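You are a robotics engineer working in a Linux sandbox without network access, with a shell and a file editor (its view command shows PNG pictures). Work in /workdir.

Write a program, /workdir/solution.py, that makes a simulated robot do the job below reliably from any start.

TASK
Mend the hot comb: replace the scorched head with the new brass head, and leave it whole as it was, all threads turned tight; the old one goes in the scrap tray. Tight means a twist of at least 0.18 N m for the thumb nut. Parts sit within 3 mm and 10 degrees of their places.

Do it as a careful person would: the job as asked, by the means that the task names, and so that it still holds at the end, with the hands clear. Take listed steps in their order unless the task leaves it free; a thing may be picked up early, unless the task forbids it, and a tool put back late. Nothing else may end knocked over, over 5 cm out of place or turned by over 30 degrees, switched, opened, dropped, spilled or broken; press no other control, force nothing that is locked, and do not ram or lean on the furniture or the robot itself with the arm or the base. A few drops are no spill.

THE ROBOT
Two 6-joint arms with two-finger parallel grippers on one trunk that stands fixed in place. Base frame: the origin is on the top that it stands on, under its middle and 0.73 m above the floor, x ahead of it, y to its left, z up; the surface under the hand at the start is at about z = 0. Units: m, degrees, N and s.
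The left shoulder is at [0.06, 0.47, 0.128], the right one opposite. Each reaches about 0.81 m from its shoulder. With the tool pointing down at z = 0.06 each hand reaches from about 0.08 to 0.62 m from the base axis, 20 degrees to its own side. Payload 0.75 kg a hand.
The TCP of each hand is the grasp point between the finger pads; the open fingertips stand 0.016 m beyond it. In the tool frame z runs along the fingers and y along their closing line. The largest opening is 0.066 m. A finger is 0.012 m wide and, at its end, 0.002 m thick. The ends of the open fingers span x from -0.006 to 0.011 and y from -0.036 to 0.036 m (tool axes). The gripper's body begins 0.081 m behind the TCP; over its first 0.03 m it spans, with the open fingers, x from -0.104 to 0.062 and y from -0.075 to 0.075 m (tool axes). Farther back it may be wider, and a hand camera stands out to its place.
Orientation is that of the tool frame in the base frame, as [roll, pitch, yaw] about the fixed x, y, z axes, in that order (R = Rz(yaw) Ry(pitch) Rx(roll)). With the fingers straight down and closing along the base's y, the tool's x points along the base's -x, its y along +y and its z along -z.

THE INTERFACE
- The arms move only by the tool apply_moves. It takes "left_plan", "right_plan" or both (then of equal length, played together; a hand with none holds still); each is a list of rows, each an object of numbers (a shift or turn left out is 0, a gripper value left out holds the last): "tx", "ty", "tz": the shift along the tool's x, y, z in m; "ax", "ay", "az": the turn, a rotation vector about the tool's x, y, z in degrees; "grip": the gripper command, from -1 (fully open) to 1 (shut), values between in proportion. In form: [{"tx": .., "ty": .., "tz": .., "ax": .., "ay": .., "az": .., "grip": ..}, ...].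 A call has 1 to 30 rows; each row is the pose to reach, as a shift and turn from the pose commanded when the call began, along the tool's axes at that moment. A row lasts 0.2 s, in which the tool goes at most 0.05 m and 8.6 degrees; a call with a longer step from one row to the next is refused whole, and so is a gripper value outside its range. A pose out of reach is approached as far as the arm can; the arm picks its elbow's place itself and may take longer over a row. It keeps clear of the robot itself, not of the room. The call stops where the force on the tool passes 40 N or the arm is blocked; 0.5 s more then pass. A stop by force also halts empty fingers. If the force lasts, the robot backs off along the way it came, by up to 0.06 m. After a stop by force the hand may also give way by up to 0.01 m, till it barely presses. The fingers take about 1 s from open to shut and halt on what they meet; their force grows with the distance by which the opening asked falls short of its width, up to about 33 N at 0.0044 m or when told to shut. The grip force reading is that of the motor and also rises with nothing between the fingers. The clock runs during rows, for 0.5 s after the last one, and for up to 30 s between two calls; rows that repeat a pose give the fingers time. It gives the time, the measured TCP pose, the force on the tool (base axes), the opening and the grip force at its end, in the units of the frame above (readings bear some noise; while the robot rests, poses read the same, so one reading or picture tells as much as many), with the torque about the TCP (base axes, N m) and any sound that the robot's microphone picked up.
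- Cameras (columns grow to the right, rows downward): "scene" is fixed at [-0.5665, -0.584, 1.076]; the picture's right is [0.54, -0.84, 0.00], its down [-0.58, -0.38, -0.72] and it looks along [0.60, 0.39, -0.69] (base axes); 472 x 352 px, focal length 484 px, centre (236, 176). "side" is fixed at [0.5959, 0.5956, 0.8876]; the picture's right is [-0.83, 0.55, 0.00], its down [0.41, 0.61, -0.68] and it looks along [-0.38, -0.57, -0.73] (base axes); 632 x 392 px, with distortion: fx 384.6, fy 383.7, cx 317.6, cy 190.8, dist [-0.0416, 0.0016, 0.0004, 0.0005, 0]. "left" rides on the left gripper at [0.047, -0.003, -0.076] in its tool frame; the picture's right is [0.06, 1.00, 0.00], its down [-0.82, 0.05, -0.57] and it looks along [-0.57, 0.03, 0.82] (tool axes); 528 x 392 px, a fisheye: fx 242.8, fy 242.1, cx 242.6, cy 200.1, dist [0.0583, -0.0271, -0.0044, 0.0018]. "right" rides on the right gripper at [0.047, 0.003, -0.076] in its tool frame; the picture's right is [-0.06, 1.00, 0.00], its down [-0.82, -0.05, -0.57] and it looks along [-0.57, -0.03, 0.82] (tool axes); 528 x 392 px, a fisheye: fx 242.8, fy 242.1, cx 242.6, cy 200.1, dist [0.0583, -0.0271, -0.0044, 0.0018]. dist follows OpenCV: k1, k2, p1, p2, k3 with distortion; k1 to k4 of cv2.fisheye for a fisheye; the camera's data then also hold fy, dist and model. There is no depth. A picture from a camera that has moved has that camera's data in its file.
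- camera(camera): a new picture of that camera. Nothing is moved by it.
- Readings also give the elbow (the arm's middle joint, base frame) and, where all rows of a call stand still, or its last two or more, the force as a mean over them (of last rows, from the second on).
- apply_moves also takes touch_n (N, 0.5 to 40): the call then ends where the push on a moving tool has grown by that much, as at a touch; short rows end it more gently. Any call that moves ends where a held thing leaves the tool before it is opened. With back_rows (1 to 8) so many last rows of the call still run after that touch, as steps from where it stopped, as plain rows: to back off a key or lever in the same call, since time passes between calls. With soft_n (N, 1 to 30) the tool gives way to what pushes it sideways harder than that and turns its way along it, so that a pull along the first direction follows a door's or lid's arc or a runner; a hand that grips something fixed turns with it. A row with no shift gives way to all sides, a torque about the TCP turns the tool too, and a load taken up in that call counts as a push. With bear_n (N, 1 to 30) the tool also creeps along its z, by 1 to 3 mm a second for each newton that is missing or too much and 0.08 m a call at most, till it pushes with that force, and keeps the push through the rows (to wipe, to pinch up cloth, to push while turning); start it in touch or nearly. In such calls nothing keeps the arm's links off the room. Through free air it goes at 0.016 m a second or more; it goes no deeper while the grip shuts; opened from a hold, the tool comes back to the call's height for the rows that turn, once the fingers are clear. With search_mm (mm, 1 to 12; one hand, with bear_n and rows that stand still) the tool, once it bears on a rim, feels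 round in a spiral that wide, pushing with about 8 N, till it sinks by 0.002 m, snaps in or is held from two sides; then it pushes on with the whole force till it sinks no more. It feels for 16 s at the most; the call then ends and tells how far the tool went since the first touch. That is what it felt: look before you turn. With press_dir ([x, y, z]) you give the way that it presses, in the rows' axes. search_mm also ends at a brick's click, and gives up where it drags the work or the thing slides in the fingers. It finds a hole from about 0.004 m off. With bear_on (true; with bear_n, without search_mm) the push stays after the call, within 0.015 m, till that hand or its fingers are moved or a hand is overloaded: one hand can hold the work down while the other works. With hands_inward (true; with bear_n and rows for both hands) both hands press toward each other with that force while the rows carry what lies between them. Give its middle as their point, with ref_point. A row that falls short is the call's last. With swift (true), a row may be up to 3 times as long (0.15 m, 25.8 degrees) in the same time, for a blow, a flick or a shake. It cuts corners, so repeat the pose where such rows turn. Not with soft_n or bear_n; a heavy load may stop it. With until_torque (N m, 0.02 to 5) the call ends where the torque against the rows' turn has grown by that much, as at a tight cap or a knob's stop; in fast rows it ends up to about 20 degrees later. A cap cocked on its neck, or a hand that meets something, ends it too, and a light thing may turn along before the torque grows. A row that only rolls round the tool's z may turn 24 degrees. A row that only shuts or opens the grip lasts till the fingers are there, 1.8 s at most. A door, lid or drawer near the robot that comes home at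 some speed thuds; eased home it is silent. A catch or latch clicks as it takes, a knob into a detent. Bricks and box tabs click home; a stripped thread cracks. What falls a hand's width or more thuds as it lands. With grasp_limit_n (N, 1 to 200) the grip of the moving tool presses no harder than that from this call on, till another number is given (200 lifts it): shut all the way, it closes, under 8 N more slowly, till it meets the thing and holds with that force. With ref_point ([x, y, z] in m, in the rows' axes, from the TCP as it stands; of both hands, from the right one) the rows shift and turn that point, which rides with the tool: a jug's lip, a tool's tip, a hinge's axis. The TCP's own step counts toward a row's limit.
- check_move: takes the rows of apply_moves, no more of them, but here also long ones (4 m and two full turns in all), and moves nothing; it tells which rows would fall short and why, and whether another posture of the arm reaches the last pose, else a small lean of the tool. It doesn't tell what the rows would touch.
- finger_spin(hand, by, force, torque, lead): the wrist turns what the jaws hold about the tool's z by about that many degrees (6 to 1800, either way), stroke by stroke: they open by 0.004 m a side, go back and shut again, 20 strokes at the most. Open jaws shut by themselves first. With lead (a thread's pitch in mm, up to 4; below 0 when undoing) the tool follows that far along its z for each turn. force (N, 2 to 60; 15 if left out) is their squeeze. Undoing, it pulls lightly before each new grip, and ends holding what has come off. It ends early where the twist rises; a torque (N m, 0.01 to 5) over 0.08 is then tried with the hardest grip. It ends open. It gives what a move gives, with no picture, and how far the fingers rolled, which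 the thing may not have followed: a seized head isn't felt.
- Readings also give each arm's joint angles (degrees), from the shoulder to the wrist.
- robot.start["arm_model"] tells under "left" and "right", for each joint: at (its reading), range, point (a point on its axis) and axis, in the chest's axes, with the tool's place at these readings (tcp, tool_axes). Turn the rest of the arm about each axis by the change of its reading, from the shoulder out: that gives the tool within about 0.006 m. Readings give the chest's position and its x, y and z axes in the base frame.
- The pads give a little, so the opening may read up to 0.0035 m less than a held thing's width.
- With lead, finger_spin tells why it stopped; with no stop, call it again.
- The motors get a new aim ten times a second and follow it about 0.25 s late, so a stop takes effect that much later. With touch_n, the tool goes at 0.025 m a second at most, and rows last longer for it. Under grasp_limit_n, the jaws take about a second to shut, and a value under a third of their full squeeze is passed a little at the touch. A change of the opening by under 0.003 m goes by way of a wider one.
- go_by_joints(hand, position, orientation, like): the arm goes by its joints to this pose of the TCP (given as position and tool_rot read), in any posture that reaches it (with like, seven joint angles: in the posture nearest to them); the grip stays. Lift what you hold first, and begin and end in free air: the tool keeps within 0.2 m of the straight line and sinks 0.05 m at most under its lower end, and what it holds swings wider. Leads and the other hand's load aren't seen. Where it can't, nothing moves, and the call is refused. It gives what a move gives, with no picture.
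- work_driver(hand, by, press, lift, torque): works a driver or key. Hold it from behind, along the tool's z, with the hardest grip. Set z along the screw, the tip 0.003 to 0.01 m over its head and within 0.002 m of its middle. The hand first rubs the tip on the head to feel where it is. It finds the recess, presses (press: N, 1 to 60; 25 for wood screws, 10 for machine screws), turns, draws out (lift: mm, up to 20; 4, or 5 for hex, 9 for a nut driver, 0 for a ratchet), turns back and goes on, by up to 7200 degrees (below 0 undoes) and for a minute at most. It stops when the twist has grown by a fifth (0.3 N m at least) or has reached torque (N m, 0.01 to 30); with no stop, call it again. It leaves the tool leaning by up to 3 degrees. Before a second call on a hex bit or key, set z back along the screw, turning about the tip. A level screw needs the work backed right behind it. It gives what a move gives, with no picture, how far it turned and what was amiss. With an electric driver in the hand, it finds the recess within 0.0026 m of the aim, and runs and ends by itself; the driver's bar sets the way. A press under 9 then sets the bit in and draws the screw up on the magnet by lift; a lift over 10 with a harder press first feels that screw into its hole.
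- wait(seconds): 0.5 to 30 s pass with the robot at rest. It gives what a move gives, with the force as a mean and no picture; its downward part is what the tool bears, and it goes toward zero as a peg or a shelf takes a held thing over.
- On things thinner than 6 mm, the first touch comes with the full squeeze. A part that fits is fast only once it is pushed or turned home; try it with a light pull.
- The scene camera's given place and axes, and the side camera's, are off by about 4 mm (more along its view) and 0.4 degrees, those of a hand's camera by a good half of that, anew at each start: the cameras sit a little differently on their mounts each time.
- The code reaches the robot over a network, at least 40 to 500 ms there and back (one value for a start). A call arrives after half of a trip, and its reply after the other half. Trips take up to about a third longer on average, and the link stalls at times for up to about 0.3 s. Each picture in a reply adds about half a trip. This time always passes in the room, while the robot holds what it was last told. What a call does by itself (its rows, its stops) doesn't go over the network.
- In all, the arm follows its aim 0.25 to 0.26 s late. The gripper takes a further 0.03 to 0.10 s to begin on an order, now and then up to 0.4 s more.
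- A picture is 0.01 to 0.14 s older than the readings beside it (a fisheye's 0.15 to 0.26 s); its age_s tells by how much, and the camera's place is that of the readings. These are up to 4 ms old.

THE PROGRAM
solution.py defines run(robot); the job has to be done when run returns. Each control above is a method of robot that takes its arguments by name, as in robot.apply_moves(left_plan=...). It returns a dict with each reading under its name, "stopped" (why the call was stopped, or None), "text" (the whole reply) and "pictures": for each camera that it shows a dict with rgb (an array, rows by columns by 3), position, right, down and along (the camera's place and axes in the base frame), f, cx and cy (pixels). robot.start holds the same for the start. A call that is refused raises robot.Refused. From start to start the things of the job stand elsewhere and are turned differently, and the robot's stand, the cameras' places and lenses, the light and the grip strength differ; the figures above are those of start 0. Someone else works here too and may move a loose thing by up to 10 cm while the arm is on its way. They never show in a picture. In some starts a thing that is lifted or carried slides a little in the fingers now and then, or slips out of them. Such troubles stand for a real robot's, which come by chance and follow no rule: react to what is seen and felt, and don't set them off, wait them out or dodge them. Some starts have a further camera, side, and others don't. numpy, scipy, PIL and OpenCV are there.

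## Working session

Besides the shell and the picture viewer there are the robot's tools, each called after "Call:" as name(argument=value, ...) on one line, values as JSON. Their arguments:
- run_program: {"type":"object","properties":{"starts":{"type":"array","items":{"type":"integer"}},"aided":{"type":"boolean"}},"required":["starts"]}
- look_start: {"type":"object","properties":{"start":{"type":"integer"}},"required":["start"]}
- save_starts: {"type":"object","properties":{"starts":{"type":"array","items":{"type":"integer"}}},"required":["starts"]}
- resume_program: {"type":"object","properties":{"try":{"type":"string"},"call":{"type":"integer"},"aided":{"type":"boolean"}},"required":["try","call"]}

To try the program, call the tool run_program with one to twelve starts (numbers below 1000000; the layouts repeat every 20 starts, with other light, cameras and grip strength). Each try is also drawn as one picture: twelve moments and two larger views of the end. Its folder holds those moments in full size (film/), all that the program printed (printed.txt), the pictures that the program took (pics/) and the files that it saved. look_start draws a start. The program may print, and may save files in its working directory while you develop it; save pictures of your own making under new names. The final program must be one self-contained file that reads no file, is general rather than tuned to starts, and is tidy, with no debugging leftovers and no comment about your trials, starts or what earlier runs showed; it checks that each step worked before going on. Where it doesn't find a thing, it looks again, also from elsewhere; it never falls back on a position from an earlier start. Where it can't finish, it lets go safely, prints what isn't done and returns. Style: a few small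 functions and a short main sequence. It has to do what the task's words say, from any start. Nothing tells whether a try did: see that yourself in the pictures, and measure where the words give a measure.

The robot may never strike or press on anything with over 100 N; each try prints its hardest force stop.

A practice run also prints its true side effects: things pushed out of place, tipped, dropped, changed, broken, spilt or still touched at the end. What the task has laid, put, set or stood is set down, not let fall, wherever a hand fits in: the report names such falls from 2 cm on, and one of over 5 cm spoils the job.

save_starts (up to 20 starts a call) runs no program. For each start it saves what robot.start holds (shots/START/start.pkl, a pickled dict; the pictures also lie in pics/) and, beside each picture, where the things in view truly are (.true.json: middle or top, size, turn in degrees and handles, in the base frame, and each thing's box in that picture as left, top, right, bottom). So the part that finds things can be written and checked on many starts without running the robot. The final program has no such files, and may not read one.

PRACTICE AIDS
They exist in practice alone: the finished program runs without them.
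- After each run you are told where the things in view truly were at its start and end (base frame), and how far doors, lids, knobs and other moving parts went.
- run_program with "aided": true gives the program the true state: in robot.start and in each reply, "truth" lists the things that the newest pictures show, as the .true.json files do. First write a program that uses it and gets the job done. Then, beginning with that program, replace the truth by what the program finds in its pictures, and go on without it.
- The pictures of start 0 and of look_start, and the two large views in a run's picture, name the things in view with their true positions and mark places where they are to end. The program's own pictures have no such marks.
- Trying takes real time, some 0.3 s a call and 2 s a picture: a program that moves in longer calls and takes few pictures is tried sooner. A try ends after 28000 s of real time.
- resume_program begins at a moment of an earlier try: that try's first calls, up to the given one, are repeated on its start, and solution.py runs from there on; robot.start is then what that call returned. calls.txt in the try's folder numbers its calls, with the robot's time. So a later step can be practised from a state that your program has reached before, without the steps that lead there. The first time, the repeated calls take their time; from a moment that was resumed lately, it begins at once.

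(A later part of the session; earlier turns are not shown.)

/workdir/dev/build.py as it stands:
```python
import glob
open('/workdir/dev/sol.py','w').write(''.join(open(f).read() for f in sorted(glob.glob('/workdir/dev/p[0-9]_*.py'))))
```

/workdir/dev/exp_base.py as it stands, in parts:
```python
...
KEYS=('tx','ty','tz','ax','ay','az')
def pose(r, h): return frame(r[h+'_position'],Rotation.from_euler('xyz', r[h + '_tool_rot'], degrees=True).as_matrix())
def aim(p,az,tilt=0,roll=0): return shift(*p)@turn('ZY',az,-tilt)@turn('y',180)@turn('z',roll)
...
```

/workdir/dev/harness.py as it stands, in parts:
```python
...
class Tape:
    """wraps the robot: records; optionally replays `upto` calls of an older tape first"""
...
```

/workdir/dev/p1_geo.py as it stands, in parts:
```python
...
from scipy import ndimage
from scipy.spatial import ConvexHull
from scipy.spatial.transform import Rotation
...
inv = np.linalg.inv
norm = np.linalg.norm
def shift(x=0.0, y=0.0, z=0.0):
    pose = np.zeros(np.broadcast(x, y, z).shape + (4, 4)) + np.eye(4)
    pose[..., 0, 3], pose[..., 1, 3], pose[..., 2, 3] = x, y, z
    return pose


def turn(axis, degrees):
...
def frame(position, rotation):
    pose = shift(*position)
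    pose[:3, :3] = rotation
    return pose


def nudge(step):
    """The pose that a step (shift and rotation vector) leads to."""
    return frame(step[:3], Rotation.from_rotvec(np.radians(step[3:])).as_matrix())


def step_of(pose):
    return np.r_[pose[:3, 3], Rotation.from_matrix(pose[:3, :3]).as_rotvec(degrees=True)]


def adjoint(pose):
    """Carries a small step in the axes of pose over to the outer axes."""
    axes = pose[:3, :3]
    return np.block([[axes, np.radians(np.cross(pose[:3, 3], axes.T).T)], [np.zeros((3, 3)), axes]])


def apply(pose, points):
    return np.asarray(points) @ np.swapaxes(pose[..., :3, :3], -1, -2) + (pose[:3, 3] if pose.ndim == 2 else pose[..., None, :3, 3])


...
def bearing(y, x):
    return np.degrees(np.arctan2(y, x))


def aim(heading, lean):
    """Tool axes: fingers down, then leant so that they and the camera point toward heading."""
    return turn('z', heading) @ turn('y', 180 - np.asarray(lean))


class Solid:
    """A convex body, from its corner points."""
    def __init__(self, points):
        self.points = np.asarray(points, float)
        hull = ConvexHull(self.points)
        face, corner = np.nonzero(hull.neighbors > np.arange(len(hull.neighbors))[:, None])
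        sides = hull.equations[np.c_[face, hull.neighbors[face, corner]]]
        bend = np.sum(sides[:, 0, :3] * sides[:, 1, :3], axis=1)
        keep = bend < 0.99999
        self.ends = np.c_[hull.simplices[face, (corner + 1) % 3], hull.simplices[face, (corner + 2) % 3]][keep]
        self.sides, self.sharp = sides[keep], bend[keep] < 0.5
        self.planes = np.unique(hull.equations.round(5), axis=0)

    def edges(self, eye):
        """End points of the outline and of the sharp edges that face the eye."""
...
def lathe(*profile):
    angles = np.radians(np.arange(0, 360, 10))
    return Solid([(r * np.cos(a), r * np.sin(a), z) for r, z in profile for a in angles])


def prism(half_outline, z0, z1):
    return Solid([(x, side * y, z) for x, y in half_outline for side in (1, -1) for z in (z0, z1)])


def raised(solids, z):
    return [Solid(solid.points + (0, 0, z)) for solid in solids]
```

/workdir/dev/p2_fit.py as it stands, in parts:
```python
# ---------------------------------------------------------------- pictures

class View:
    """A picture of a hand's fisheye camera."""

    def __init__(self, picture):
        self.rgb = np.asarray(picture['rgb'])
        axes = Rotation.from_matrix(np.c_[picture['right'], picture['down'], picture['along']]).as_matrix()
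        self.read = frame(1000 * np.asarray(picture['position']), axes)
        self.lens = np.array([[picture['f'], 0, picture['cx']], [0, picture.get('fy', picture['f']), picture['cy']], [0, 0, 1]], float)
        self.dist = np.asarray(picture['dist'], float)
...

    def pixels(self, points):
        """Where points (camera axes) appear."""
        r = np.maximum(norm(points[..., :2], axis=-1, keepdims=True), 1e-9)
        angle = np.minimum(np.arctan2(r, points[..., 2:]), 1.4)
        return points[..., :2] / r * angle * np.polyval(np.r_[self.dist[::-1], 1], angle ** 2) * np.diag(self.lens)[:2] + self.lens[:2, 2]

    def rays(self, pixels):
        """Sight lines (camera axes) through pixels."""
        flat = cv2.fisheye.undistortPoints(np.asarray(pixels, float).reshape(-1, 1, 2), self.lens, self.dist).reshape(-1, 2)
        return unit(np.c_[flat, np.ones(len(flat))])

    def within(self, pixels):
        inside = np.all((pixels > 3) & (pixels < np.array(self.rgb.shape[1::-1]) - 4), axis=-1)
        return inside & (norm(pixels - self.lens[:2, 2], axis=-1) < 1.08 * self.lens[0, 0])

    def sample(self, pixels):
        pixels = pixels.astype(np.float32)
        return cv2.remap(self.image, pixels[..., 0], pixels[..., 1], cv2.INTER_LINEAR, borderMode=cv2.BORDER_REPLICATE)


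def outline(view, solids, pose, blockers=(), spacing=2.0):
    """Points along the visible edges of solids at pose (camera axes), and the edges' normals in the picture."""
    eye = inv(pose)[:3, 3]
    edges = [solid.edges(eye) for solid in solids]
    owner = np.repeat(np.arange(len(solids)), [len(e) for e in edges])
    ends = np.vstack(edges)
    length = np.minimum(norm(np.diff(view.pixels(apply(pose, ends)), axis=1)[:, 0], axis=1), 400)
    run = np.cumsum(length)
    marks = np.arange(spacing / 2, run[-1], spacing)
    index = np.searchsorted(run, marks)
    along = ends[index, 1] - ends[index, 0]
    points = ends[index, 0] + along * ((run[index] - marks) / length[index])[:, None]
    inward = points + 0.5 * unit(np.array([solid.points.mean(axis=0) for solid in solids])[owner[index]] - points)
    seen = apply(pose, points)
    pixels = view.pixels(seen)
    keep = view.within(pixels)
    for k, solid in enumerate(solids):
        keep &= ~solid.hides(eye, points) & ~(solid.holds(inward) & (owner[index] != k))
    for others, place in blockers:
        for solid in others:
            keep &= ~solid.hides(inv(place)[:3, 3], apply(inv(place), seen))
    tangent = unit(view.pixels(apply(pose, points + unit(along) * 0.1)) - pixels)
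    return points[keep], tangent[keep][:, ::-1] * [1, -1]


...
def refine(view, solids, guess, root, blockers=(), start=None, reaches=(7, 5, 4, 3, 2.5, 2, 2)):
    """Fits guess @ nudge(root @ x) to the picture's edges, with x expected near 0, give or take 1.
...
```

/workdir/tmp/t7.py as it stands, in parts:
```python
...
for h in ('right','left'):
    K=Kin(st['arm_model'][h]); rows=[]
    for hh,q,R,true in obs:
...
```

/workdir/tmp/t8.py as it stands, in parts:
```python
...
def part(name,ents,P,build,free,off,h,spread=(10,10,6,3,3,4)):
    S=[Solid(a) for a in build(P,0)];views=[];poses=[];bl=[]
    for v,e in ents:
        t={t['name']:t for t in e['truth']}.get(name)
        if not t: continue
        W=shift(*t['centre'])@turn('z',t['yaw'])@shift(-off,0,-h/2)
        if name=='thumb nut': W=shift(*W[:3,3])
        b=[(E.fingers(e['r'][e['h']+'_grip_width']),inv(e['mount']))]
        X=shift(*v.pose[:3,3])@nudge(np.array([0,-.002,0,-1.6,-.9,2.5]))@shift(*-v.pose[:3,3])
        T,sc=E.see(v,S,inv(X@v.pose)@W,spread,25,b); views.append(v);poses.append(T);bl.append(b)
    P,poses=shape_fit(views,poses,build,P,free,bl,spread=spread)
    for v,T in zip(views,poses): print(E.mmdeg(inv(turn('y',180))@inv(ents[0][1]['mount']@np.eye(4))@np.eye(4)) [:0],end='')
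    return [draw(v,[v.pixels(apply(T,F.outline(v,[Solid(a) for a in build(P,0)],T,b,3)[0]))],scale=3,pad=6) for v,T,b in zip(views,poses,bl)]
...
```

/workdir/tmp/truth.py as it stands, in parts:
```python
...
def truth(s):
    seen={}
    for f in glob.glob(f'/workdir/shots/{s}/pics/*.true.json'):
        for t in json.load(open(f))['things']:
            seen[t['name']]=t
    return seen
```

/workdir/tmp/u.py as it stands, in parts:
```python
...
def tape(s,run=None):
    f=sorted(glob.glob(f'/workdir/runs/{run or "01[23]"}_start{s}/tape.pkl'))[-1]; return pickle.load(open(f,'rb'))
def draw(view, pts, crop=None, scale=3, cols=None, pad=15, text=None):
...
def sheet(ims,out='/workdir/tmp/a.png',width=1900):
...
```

View /workdir/tmp/a.png

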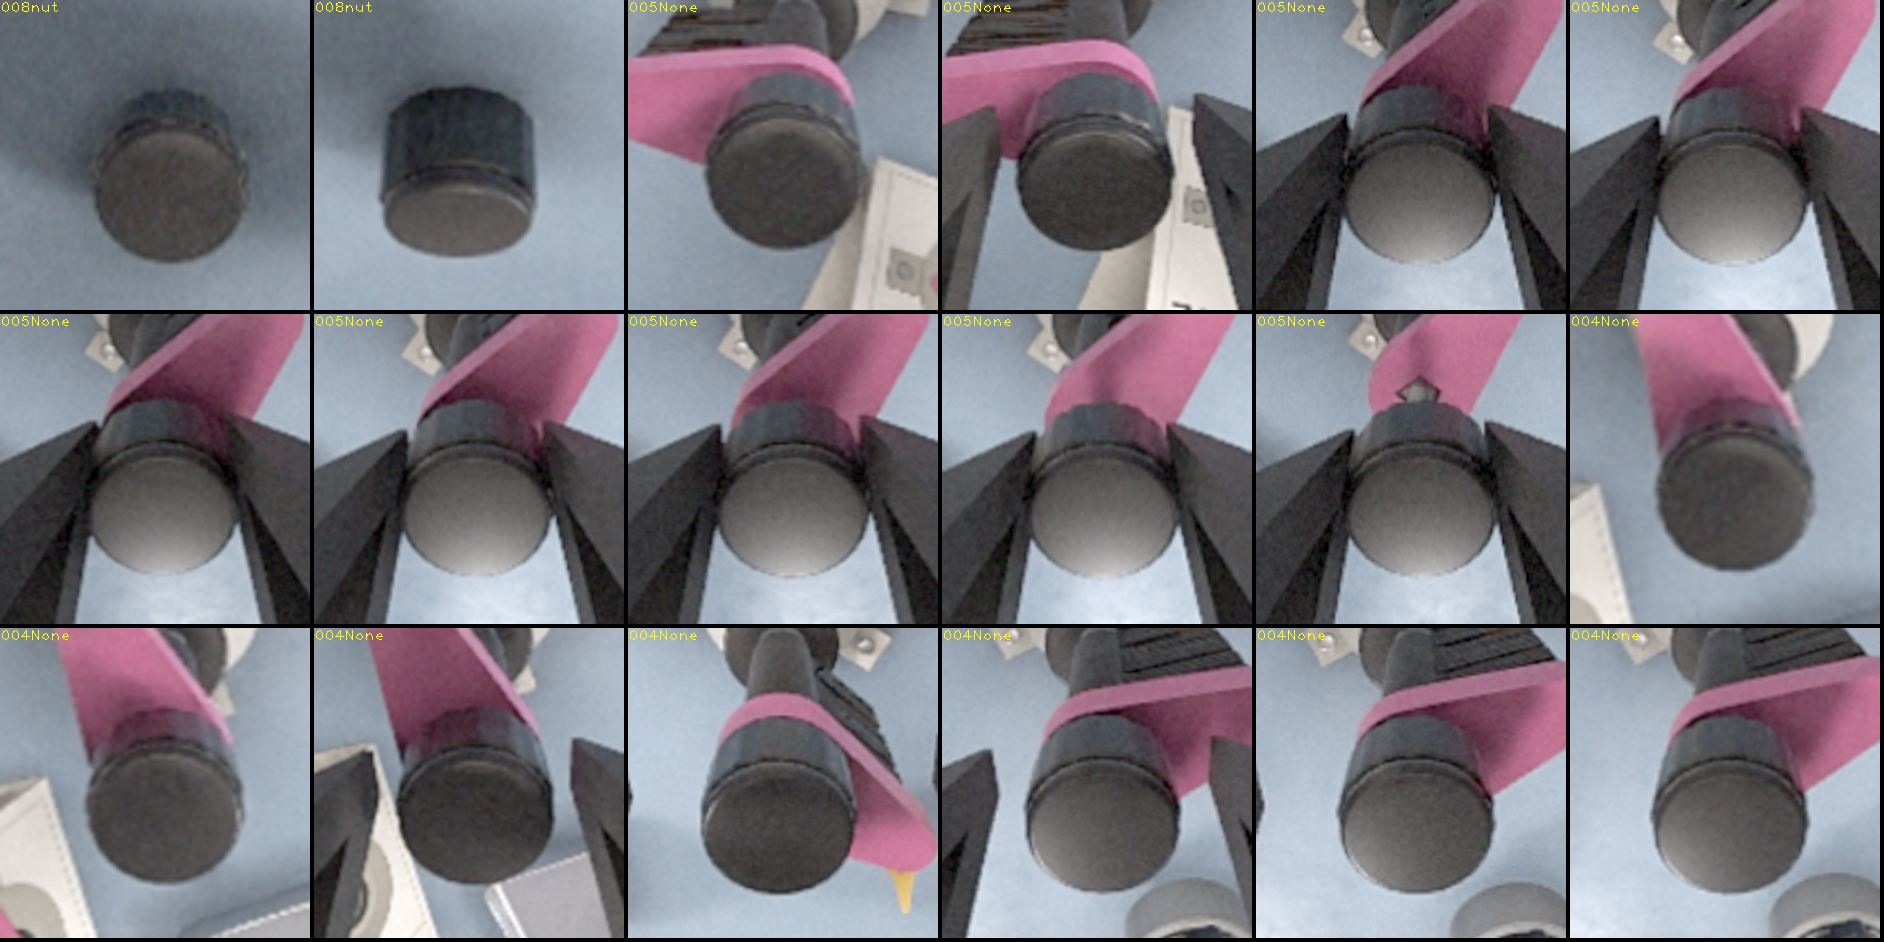

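```bash
cd /workdir; python - <<'EOF'
p='dev/p1_geo.py'; s=open(p).read()
s=s.replace("from scipy.spatial import ConvexHull","from scipy.linalg import block_diag\nfrom scipy.spatial import ConvexHull")
s=s.replace('''def aim(''','''def angle(cosine):
    return np.degrees(np.arccos(np.clip(cosine, -1, 1)))


def axes_of(pose):
    return frame((0, 0, 0), pose[:3, :3])


def aim(''')
s=s.replace('''        self.planes = np.unique(hull.equations.round(5), axis=0)
''','''        self.planes = np.unique(hull.equations.round(5), axis=0)
        self.wire = np.vstack([np.linspace(a, b, int(norm(b - a) / 4) + 2) for a, b in self.points[self.ends]])
''')
open(p,'w').write(s)
p='dev/p2_fit.py'; s=open(p).read()
s=s.replace('''        angle = np.minimum(np.arctan2(r, points[..., 2:]), 1.4)
        return points[..., :2] / r * angle * np.polyval(np.r_[self.dist[::-1], 1], angle ** 2) *''','''        off = np.minimum(np.arctan2(r, points[..., 2:]), 1.4)
        return points[..., :2] / r * off * np.polyval(np.r_[self.dist[::-1], 1], off ** 2) *''')
a=s.index("    def rays("); b=s.index("    def within(")
s=s[:a]+s[b:]
a=s.index("class View:"); b=s.index("    def pixels(")
s=s[:a]+'''def camera_pose(picture):
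    axes = Rotation.from_matrix(np.c_[picture['right'], picture['down'], picture['along']]).as_matrix()
    return frame(1000 * np.asarray(picture['position']), axes)


def table_grid(cell):
    """Points of the table top round the work place, a cell apart."""
    return np.moveaxis(np.mgrid[CORNER[0]:680:cell, CORNER[1]:520:cell, 0:1], 0, -1)[:, :, 0].astype(np.float32)


class View:
    """A picture of a hand's fisheye camera."""

    def __init__(self, hand, picture):
        self.hand, self.rgb = hand, np.asarray(picture['rgb'])
        self.read = camera_pose(picture) @ inv(hand.given_mount)
        self.lens = np.array([[picture['f'], 0, picture['cx']], [0, picture.get('fy', picture['f']), picture['cy']], [0, 0, 1]], float)
        self.dist = np.asarray(picture['dist'], float)
        self.image = cv2.GaussianBlur(np.sqrt(self.rgb.astype(np.float32) + 8), (0, 0), 0.6)
        self.width = hand.width
        self.load = [(hand.part.solids, hand.held)] if hand.part else []

    @property
    def pose(self):
        return self.hand.corrected(self.read) @ self.hand.mount

    @property
    def blockers(self):
        """The hand and what it holds, as (solids, pose in camera axes)."""
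        tool = inv(self.hand.mount)
        return [(fingers(self.width) + knuckles(self.width), tool)] + [(solids, tool @ held) for solids, held in self.load]

'''+s[b:]
s=s.replace('''def outline(''','''    def shown(self, blockers):
        """The pixels that no blocker covers."""
        mask = self.within(np.dstack(np.mgrid[:len(self.rgb), :self.rgb.shape[1]][::-1])).astype(np.uint8)
        for solids, pose in blockers:
            for solid in solids:
                cv2.fillConvexPoly(mask, cv2.convexHull(self.pixels(apply(pose, solid.wire)).round().astype(np.int32)), 0)
        return cv2.erode(mask, np.ones((5, 5))) > 0

    def colours(self):
        """Blueness, greenness and brightness of each pixel, against those of the table: the bluest thing at the work place."""
        red, green, blue = np.moveaxis(np.log(cv2.GaussianBlur(self.rgb.astype(np.float32), (0, 0), 0.7) + 12), -1, 0)
        tints = np.dstack([blue - red, green - (red + blue) / 2, (red + green + blue) / 3])
        near = table_grid(5)[15:-15, 15:-15]
        samples = self.flatten(tints, near)[self.flatten(self.shown(self.blockers), near) > 0.99]
        bluest = samples[samples[:, 0] > np.percentile(samples[:, 0], 90) - 0.06] if len(samples) else np.zeros((1, 3))
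        return np.moveaxis(tints - np.median(bluest, axis=0), -1, 0)

    def flatten(self, image, points):
        """What an image of this view holds at a grid of points (base frame); 0 outside the picture."""
        pixels = self.pixels(apply(inv(self.pose), points)).astype(np.float32)
        return cv2.remap(image.astype(np.float32), pixels[..., 0], pixels[..., 1], cv2.INTER_LINEAR)


def outline(''').replace("borderMode=cv2.BORDER_REPLICATE)\n\n\n    def shown","borderMode=cv2.BORDER_REPLICATE)\n\n    def shown")
s=s.replace("def camera_pose(","CORNER = np.array([-80.0, -520.0])\n\n\ndef camera_pose(")
s+='''def spot(view, thing, blockers):
    """Resting poses of a thing whose silhouette matches a patch of its colour, as (match, pose), the best first."""
    cell, eye = 2.0, view.pose[:3, 3]
    signed = np.where(thing.colour(*view.colours()), 1, np.where(view.rgb.min(axis=2) > 235, 0, -1)) * view.shown(blockers)
    flat = view.flatten(signed, table_grid(cell))
    size = thing.size / cell
    patches = cv2.GaussianBlur(flat, (0, 0), size / 4) - 0.7 * cv2.GaussianBlur(flat, (0, 0), size)
    peaks = np.argwhere((patches == ndimage.maximum_filter(patches, int(size))) & (cv2.GaussianBlur(flat, (0, 0), size / 8) > 0.2))
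    found = []
    for peak in sorted(peaks, key=lambda at: -patches[tuple(at)])[:4]:
        for stance, heading in product(thing.stances, range(0, 360, thing.heading_step)):
            pose = turn('z', heading) @ stance
            middle = apply(pose, thing.middle)
            shrink = 1 - middle[2] / eye[2]
            pose = shift(*(eye[:2] + (CORNER + peak * cell - eye[:2]) * shrink - middle[:2])) @ pose
            sights = [apply(pose, solid.points) - eye for solid in thing.patch]
            shadows = [(eye[:2] + s[:, :2] * eye[2] / np.maximum(-s[:, 2:], eye[2] / 4) - CORNER) / cell for s in sights]
            match, offset = match_silhouette(flat, shadows)
            found.append((match, shift(*(offset * cell * shrink)) @ pose))
    return sorted(found, key=lambda item: -item[0])


def match_silhouette(flat, shadows, rim=4, play=7):
    """How well (up to 1) the convex shadows cover a patch in flat and no more, and the shift in cells at which they do."""
    low = np.vstack(shadows).min(axis=0).astype(int) - rim - 1
    inside = np.zeros(np.vstack(shadows).max(axis=0).astype(int) + rim + 2 - low, np.uint8)
    for shadow in shadows:
        cv2.fillConvexPoly(inside, cv2.convexHull(((shadow - low)[:, ::-1] * 8).round().astype(np.int32)), 1, shift=3)
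    around = cv2.dilate(inside, np.ones((2 * rim + 1, 2 * rim + 1))) - inside
    template = (inside / inside.sum() - around / around.sum()).astype(np.float32) / 2
    window = cv2.warpAffine(flat, np.c_[np.eye(2), play - low[::-1]], tuple(int(n) + 2 * play for n in inside.shape[::-1]))
    matches = cv2.matchTemplate(window, template, cv2.TM_CCORR)
    return matches.max(), np.array(np.unravel_index(matches.argmax(), matches.shape)) - play


'''
open(p,'w').write(s)
EOF
cat > dev/p3_things.py <<'EOF'
# ---------------------------------------------------------------- the things

class Belief:
    """A Kalman filter over the errors of the arms' readings and over the places of things."""

    def __init__(self):
        self.mean, self.cov = np.zeros(0), np.zeros((0, 0))

    def add(self, spread):
        self.mean = np.r_[self.mean, np.zeros(len(spread))]
        self.cov = block_diag(self.cov, np.diag(np.square(spread)))
        return slice(len(self.mean) - len(spread), len(self.mean))

    def learn(self, view, thing, solids, blockers, start=None, least=0.45):
        """Takes in where a picture shows a thing. Returns how much of its outline is there; under least nothing is learnt."""
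        hand, pose = view.hand, thing.pose
        effect = np.zeros((6, len(self.mean)))
        effect[:, thing.slot] = adjoint(inv(axes_of(pose)))
        effect[:, hand.slot] = -adjoint(inv(pose) @ hand.corrected(view.read)) @ hand.error_terms(view.read)
        root = np.linalg.cholesky(effect @ self.cov @ effect.T + np.diag(np.square([0.15, 0.15, 0.4, 0.1, 0.1, 0.2])))
        score, _, x, cov = refine(view, solids, inv(view.pose) @ pose, root, blockers, start)
        if score < least or norm(x) > 7:
            return min(score, least / 2)
        gain = self.cov @ effect.T @ inv(root).T
        self.mean = self.mean + gain @ x
        self.cov = self.cov - gain @ (np.eye(6) - cov) @ gain.T
        return score


class Thing:
    """Something to be found: its shape, its colour and the ways in which it can rest on the table."""

    def __init__(self, belief, name, solids, colour, leans=(np.eye(4),), patch=None, heading_step=15):
        self.belief, self.name, self.solids, self.colour = belief, name, solids, colour
        self.patch, self.heading_step = patch or solids, heading_step
        self.points = np.vstack([solid.points for solid in self.patch])
        self.middle = (self.points.min(axis=0) + self.points.max(axis=0)) / 2
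        self.size = np.sort(np.ptp(self.points, axis=0))[1:].mean()
        self.stances = [shift(z=-apply(lean, self.points)[:, 2].min()) @ lean for lean in leans]
        self.guess = self.slot = None

    def put(self, pose, spread=(15, 15, 0.3, 0.5, 0.5, 15)):
        self.guess, self.slot = pose, self.belief.add(spread)

    @property
    def pose(self):
        return shift(*self.guess[:3, 3]) @ nudge(self.belief.mean[self.slot]) @ axes_of(self.guess)


def fingers(width):
    corners = np.array([(8.4, 0, 15.5), (-1.75, 0, 15.5), (8.4, 1, 15.5), (-1.75, 1, 15.5),
                        (-26.2, 6.8, -52), (19.2, 25.7, -40), (19.2, 5.6, -40), (-26.2, 28, -52)]) + (0, width / 2, 0)
    return [Solid(corners * (1, side, 1)) for side in (1, -1)]


def knuckles(width):
    return [Solid(list(product((-35, 22), side * (width / 2 + np.array([4, 40])), (-38, -75)))) for side in (1, -1)]


def bores(height):
    return [prism([(3.75, 3.45), (-3.9, 5.5)], z - 0.02, z + 0.02) for z in (-0.6, height + 0.6)]


# The comb's own axes: the origin is on its rod's axis, x runs along the teeth, z up.
FOOT = [lathe((46.2, 0), (46.2, 6), (26.3, 29.3)), prism([(-66.3, 12), (66.3, 12)], 0, 1)]
HANDLE = [lathe((15.3, 29.5), (16.7, 60), (16.4, 85), (14.2, 113.7)), lathe((20.9, 113.7), (20.9, 118.9)), lathe((8.3, 118.9), (8.3, 135))]
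ROD = [prism([(3.7, 3.4), (-3.8, 5.1)], 135, 218), lathe((2.8, 218), (2.8, 228), (2.2, 231))]
HEAD = [lathe((9.25, 0), (9.25, 72)), prism([(6, 6.15), (36, 1.63)], 0, 72)]
GUARD = [Solid(np.vstack([lathe((13.43, 0), (13.43, 12)).points, prism([(34.5, 5.85), (37.3, 3.97), (38.5, 1.2)], 0, 12).points]))]
NUT = [lathe((13.0, 0), (13.0, 16)), lathe((12.0, 16), (12.0, 20))]
TRAY = [Solid(np.vstack([prism([(-70, 55), (70, 55)], 0, 1).points, prism([(-75, 60), (75, 60)], 24, 25).points]))]


def white(blue, green, light):
    return (blue < -0.15) & (blue > -0.5) & (np.abs(green) < 0.1) & (light > -0.25)


def grey(blue, green, light):
    return (blue < -0.06) & (blue > -0.5) & (np.abs(green) < 0.1)


def black(blue, green, light):
    return grey(blue, green, light) & (light < -0.4)


def brown(blue, green, light):
    return (blue < -0.15) & (green > -0.1) & (light < -0.6)


def brassy(blue, green, light):
    return (blue < -0.45) & (green > 0.15 * (-blue - 0.2))


def pink(blue, green, light):
    return green < -0.2


EOF
cat > dev/p4_hand.py <<'EOF'
# ---------------------------------------------------------------- the arms

UPPER_ARM, FOREARM, TOOL = 305.9, 300.0, 200.0
JOINT_AXES = 'zyyzyz'
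STILL = np.zeros(6)


class Mishap(Exception):
    """A step did not work."""


class Hand:
    """An arm with its gripper and camera. Poses called read are those of the motors; the others are true ones."""

    def __init__(self, robot, side, belief):
        self.robot, self.side, self.belief, self.reading = robot, side, belief, robot.start
        self.sign = 1 if side == 'left' else -1
        self.shoulder = 1000 * (np.array(robot.start['chest position']) + robot.start['arm_model'][side]['point'][1])
        self.given_mount = self.mount = inv(self.read) @ camera_pose(robot.start['pictures'][side])
        self.slot = belief.add([2] * 12 + [1] * 2 + [3] * 3 + [0.5] * 3 + [0.3] * 3)
        self.looked_from = self.joints(self.read)
        self.part = self.held = None

    @property
    def read(self):
        axes = Rotation.from_euler('xyz', self.reading[self.side + '_tool_rot'], degrees=True).as_matrix()
        return frame(1000 * np.array(self.reading[self.side + '_position']), axes)

    @property
    def pose(self):
        return self.corrected(self.read)

    @property
    def width(self):
        return 1000 * self.reading[self.side + '_grip_width']

    def span(self, pose):
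        """From the shoulder to the wrist."""
        return pose[..., :3, 3] - TOOL * pose[..., :3, 2] - self.shoulder

    def joints(self, pose):
        span = self.span(pose)
        length = norm(span, axis=-1)
        heading, slope = bearing(span[..., 1], span[..., 0]), angle(span[..., 2] / length)
        upper = slope - angle((UPPER_ARM ** 2 + length ** 2 - FOREARM ** 2) / (2 * UPPER_ARM * length))
        fore = slope + angle((FOREARM ** 2 + length ** 2 - UPPER_ARM ** 2) / (2 * FOREARM * length))
        wrist = turn('y', -fore) @ turn('z', -heading) @ pose
        return np.stack([heading, upper, fore - upper, bearing(wrist[..., 1, 2], wrist[..., 0, 2]),
                         angle(wrist[..., 2, 2]), bearing(wrist[..., 2, 1], -wrist[..., 2, 0])], axis=-1)

    def links(self, joints):
        poses = [shift(*self.shoulder)]
        for axis, length, degrees in zip(JOINT_AXES, (0, 0, UPPER_ARM, FOREARM, 0, 0), np.moveaxis(joints, -1, 0)):
            poses.append(poses[-1] @ shift(z=length) @ turn(axis, degrees))
        return poses[1:]

    def error_terms(self, read):
        """How the tool strays from its reading with each joint's offset and scale, with sag, and with shifts of base and tool."""
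        joints = self.joints(read)
        links = self.links(joints)
        turns = np.array([adjoint(inv(read) @ link)[:, 3 + 'xyz'.index(axis)] for axis, link in zip(JOINT_AXES, links)]).T
        levers = [norm(read[:2, 3] - link[:2, 3]) / 400 for link in links[1:3]]
        usual = np.array([-55 * self.sign, 10, 70, 0, 80, 0])
        return np.c_[turns, turns * (joints - usual) / 100, turns[:, 1:3] * levers, adjoint(inv(axes_of(read)))[:, :3], np.eye(6)]

    def corrected(self, read):
        return read @ nudge(self.error_terms(read) @ self.belief.mean[self.slot])

    def read_for(self, pose):
        read = pose
        for _ in range(3):
            read = pose @ inv(self.corrected(read)) @ read
        return read

    def look(self):
        view = View(self, self.robot.camera(camera=self.side)['pictures'][self.side])
        joints, offsets = self.joints(view.read), np.arange(6) + self.slot.start
        self.belief.cov[offsets, offsets] += 0.03 ** 2 + 0.1 ** 2 * np.abs(joints - self.looked_from) / 30
        self.looked_from = joints
        return view

    def calibrate(self, views):
        """Finds where the camera sits from where it shows the fingers."""
        tool = inv(self.given_mount)
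        fits = [refine(view, fingers(view.width), tool, np.diag([2, 2, 2, 0.05, 0.05, 0.05]), [(knuckles(view.width), tool)],
                       reaches=(12, 9, 6, 4, 3, 2, 2))[1] for view in views]
        self.mount = inv(tool @ nudge(np.median([step_of(inv(tool) @ fit) for fit in fits], axis=0)))

EOF
python dev/build.py
cat > tmp/d1.py <<'EOF'
from u import *
from harness import Tape
import time
def mk(B):
    return dict(comb=Thing(B,'comb',FOOT+HANDLE+raised(HEAD,135)+raised(GUARD,207)+raised(NUT,219),white,patch=FOOT),
      brass=Thing(B,'brass',HEAD,brassy,(np.eye(4),turn('y',12)@turn('x',90),turn('y',-90))),
      tray=Thing(B,'tray',TRAY,grey))
def recognise(view,thing,blockers,count=6):
    out=[]
    for match,pose in spot(view,thing,blockers)[:count]:
        root=adjoint(inv(axes_of(pose)))@np.diag([8,8,6,2,2,10])
        sc,fit,_,_=refine(view,thing.solids,inv(view.pose)@pose,root,blockers)
        out.append((sc*match,sc,match,pose,fit))
    return max(out,key=lambda a:a[0],default=None)
if __name__=='__main__':
  ims=[]
  for s in map(int,sys.argv[1:]):
    R=Tape(None,glob.glob(f'/workdir/runs/01[23]_start{s}/tape.pkl')[0]); B=Belief(); H={h:Hand(R,h,B) for h in ('right','left')}
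    V=[]
    for i in range(3):
        r=R.apply_moves()
        for h in H.values(): h.reading=r; V.append(h.look())
    for h in H.values(): h.calibrate([v for v in V if v.hand is h]); 
    T=mk(B); tr=truth(s%20); print(s,tr['thumb nut']['centre'],tr['brass head']['centre'],tr['brass head']['yaw'],[step_of(inv(h.given_mount)@h.mount)[:3] for h in H.values()])
    for v in V:
        pts=[];line=''
        for k,t in T.items():
            t0=time.time(); b=recognise(v,t,v.blockers)
            if b:
                p=b[3]; line+='| %s %.2f %.2f %s %4.0f %.1fs'%(k,b[1],b[2],apply(p,t.middle).round(),bearing(p[1,0],p[0,0]),time.time()-t0)
                pts.append(v.pixels(apply(b[4],outline(v,t.solids,b[4],v.blockers)[0])))
            else: pts.append(np.zeros((0,2)))
        print('  ',v.hand.side[0],line); ims.append(draw(v,pts,(0,0,528,300),1.2))
  sheet(ims[:15],width=1930)
EOF
cd tmp; python d1.py 21 23 29
```

```text
21 [0.14, -0.05, 0.229] [0.174, 0.033, 0.036] 121.0 [array([0.08, 0.93, 3.74]), array([1.76, 0.54, 3.47])]
   r | comb 0.73 0.71 [136. -30.  15.] -105 0.4s| brass 0.50 0.58 [168.  65.  23.]  -60 0.2s| tray 0.48 0.64 [189. 241.  12.]   75 0.2s
   l | comb 0.11 0.31 [194. 170.  15.]  -30 0.4s| brass 0.70 0.71 [191.  31.  36.]  120 0.2s| tray 0.74 0.79 [207. 187.  12.] -105 0.2s
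   r | comb 0.70 0.64 [144. -27.  15.] -105 0.3s| brass 0.47 0.63 [176.  88.  36.]  120 0.2s| tray 0.53 0.76 [202. 258.  12.]   75 0.2s
   l | comb 0.18 0.37 [220. 210.  15.]  -60 0.5s| brass 0.70 0.68 [191.  43.  36.]  120 0.2s| tray 0.53 0.81 [208. 195.  12.] -105 0.3s
   r | comb 0.24 0.55 [382.  47.  15.] -120 0.4s| brass 0.68 0.72 [163.  56.  36.]  120 0.2s| tray 0.26 0.40 [410.  40.  12.]  180 0.3s
   l | comb 0.79 0.58 [151. -68.  15.] -105 0.4s| brass 0.57 0.60 [185.   4.  36.]  120 0.2s| tray 0.82 0.59 [205. 170.  12.] -105 0.2s
23 [0.14, 0.091, 0.229] [0.212, 0.109, 0.036] 168.0 [array([2.15, 2.28, 0.17]), array([-0.13,  2.1 , -0.84])]
   r | comb 0.71 0.64 [152. 117.  15.] -105 0.3s| brass 0.64 0.69 [223. 138.  36.]  -30 0.2s| tray 0.49 0.51 [424. 216.  12.]  -90 0.2s
   l | comb 0.50 0.63 [162. 114.  15.] -105 0.4s| brass 0.76 0.77 [227. 124.  36.]  165 0.2s| tray 0.29 0.42 [  85. -363.   12.]  180 0.2s
   r | comb 0.64 0.68 [163. 106.  15.] -105 0.3s| brass 0.65 0.65 [234. 146.  36.]  -15 0.2s| tray 0.45 0.54 [361. 200.  12.]    0 0.2s
   l | comb 0.62 0.68 [148. 131.  15.] -105 0.4s| brass 0.65 0.79 [214. 138.  36.]  165 0.2s| tray 0.86 0.46 [206. 353.  12.] -105 0.2s
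   r | comb 0.73 0.57 [141. 123.  15.]   75 0.3s| brass 0.78 0.75 [216. 149.  36.]  180 0.2s| tray 0.20 0.47 [137. 129.  12.]   60 0.3s
   l | comb 0.16 0.36 [403. 105.  15.]  -60 0.4s| brass 0.61 0.81 [228. 104.  36.]  165 0.2s| tray 0.28 0.49 [  54. -387.   12.]  -45 0.2s
29 [0.317, 0.056, 0.229] [0.482, -0.144, 0.007] -129.0 [array([-1.15,  2.44, -1.78]), array([-0.81, -0.29, -1.66])]
   r | comb 0.70 0.42 [293. 115.  15.] -105 0.3s| brass 0.67 0.85 [468. -93.   6.] -135 0.2s| tray 0.53 0.48 [521. 185.  12.]    0 0.2s
   l | comb 0.78 0.59 [316.  57.  15.] -105 0.4s| brass 0.71 0.86 [ 474. -165.    6.] -135 0.2s| tray 0.24 0.53 [  62. -418.   12.]  180 0.2s
   r | comb 0.57 0.55 [306. 158.  15.]   75 0.3s| brass 0.82 0.29 [494. -68.   6.] -120 0.2s| tray 0.22 0.54 [299. 165.  12.]  120 0.2s
   l | comb 0.74 0.65 [310.  56.  15.] -105 0.3s| brass 0.25 0.13 [685. -44.   6.]   15 0.2s| tray 0.75 0.63 [376. 291.  12.]   75 0.2s
   r | comb 0.71 0.55 [258.  70.  15.]  -90 0.3s| brass 0.75 0.77 [ 427. -121.    6.] -120 0.2s| tray 0.42 0.47 [492. 115.  12.]    0 0.2s
   l | comb 0.75 0.73 [314.  49.  15.] -105 0.3s| tray 0.60 0.89 [389. 286.  12.]   75 0.2s
```

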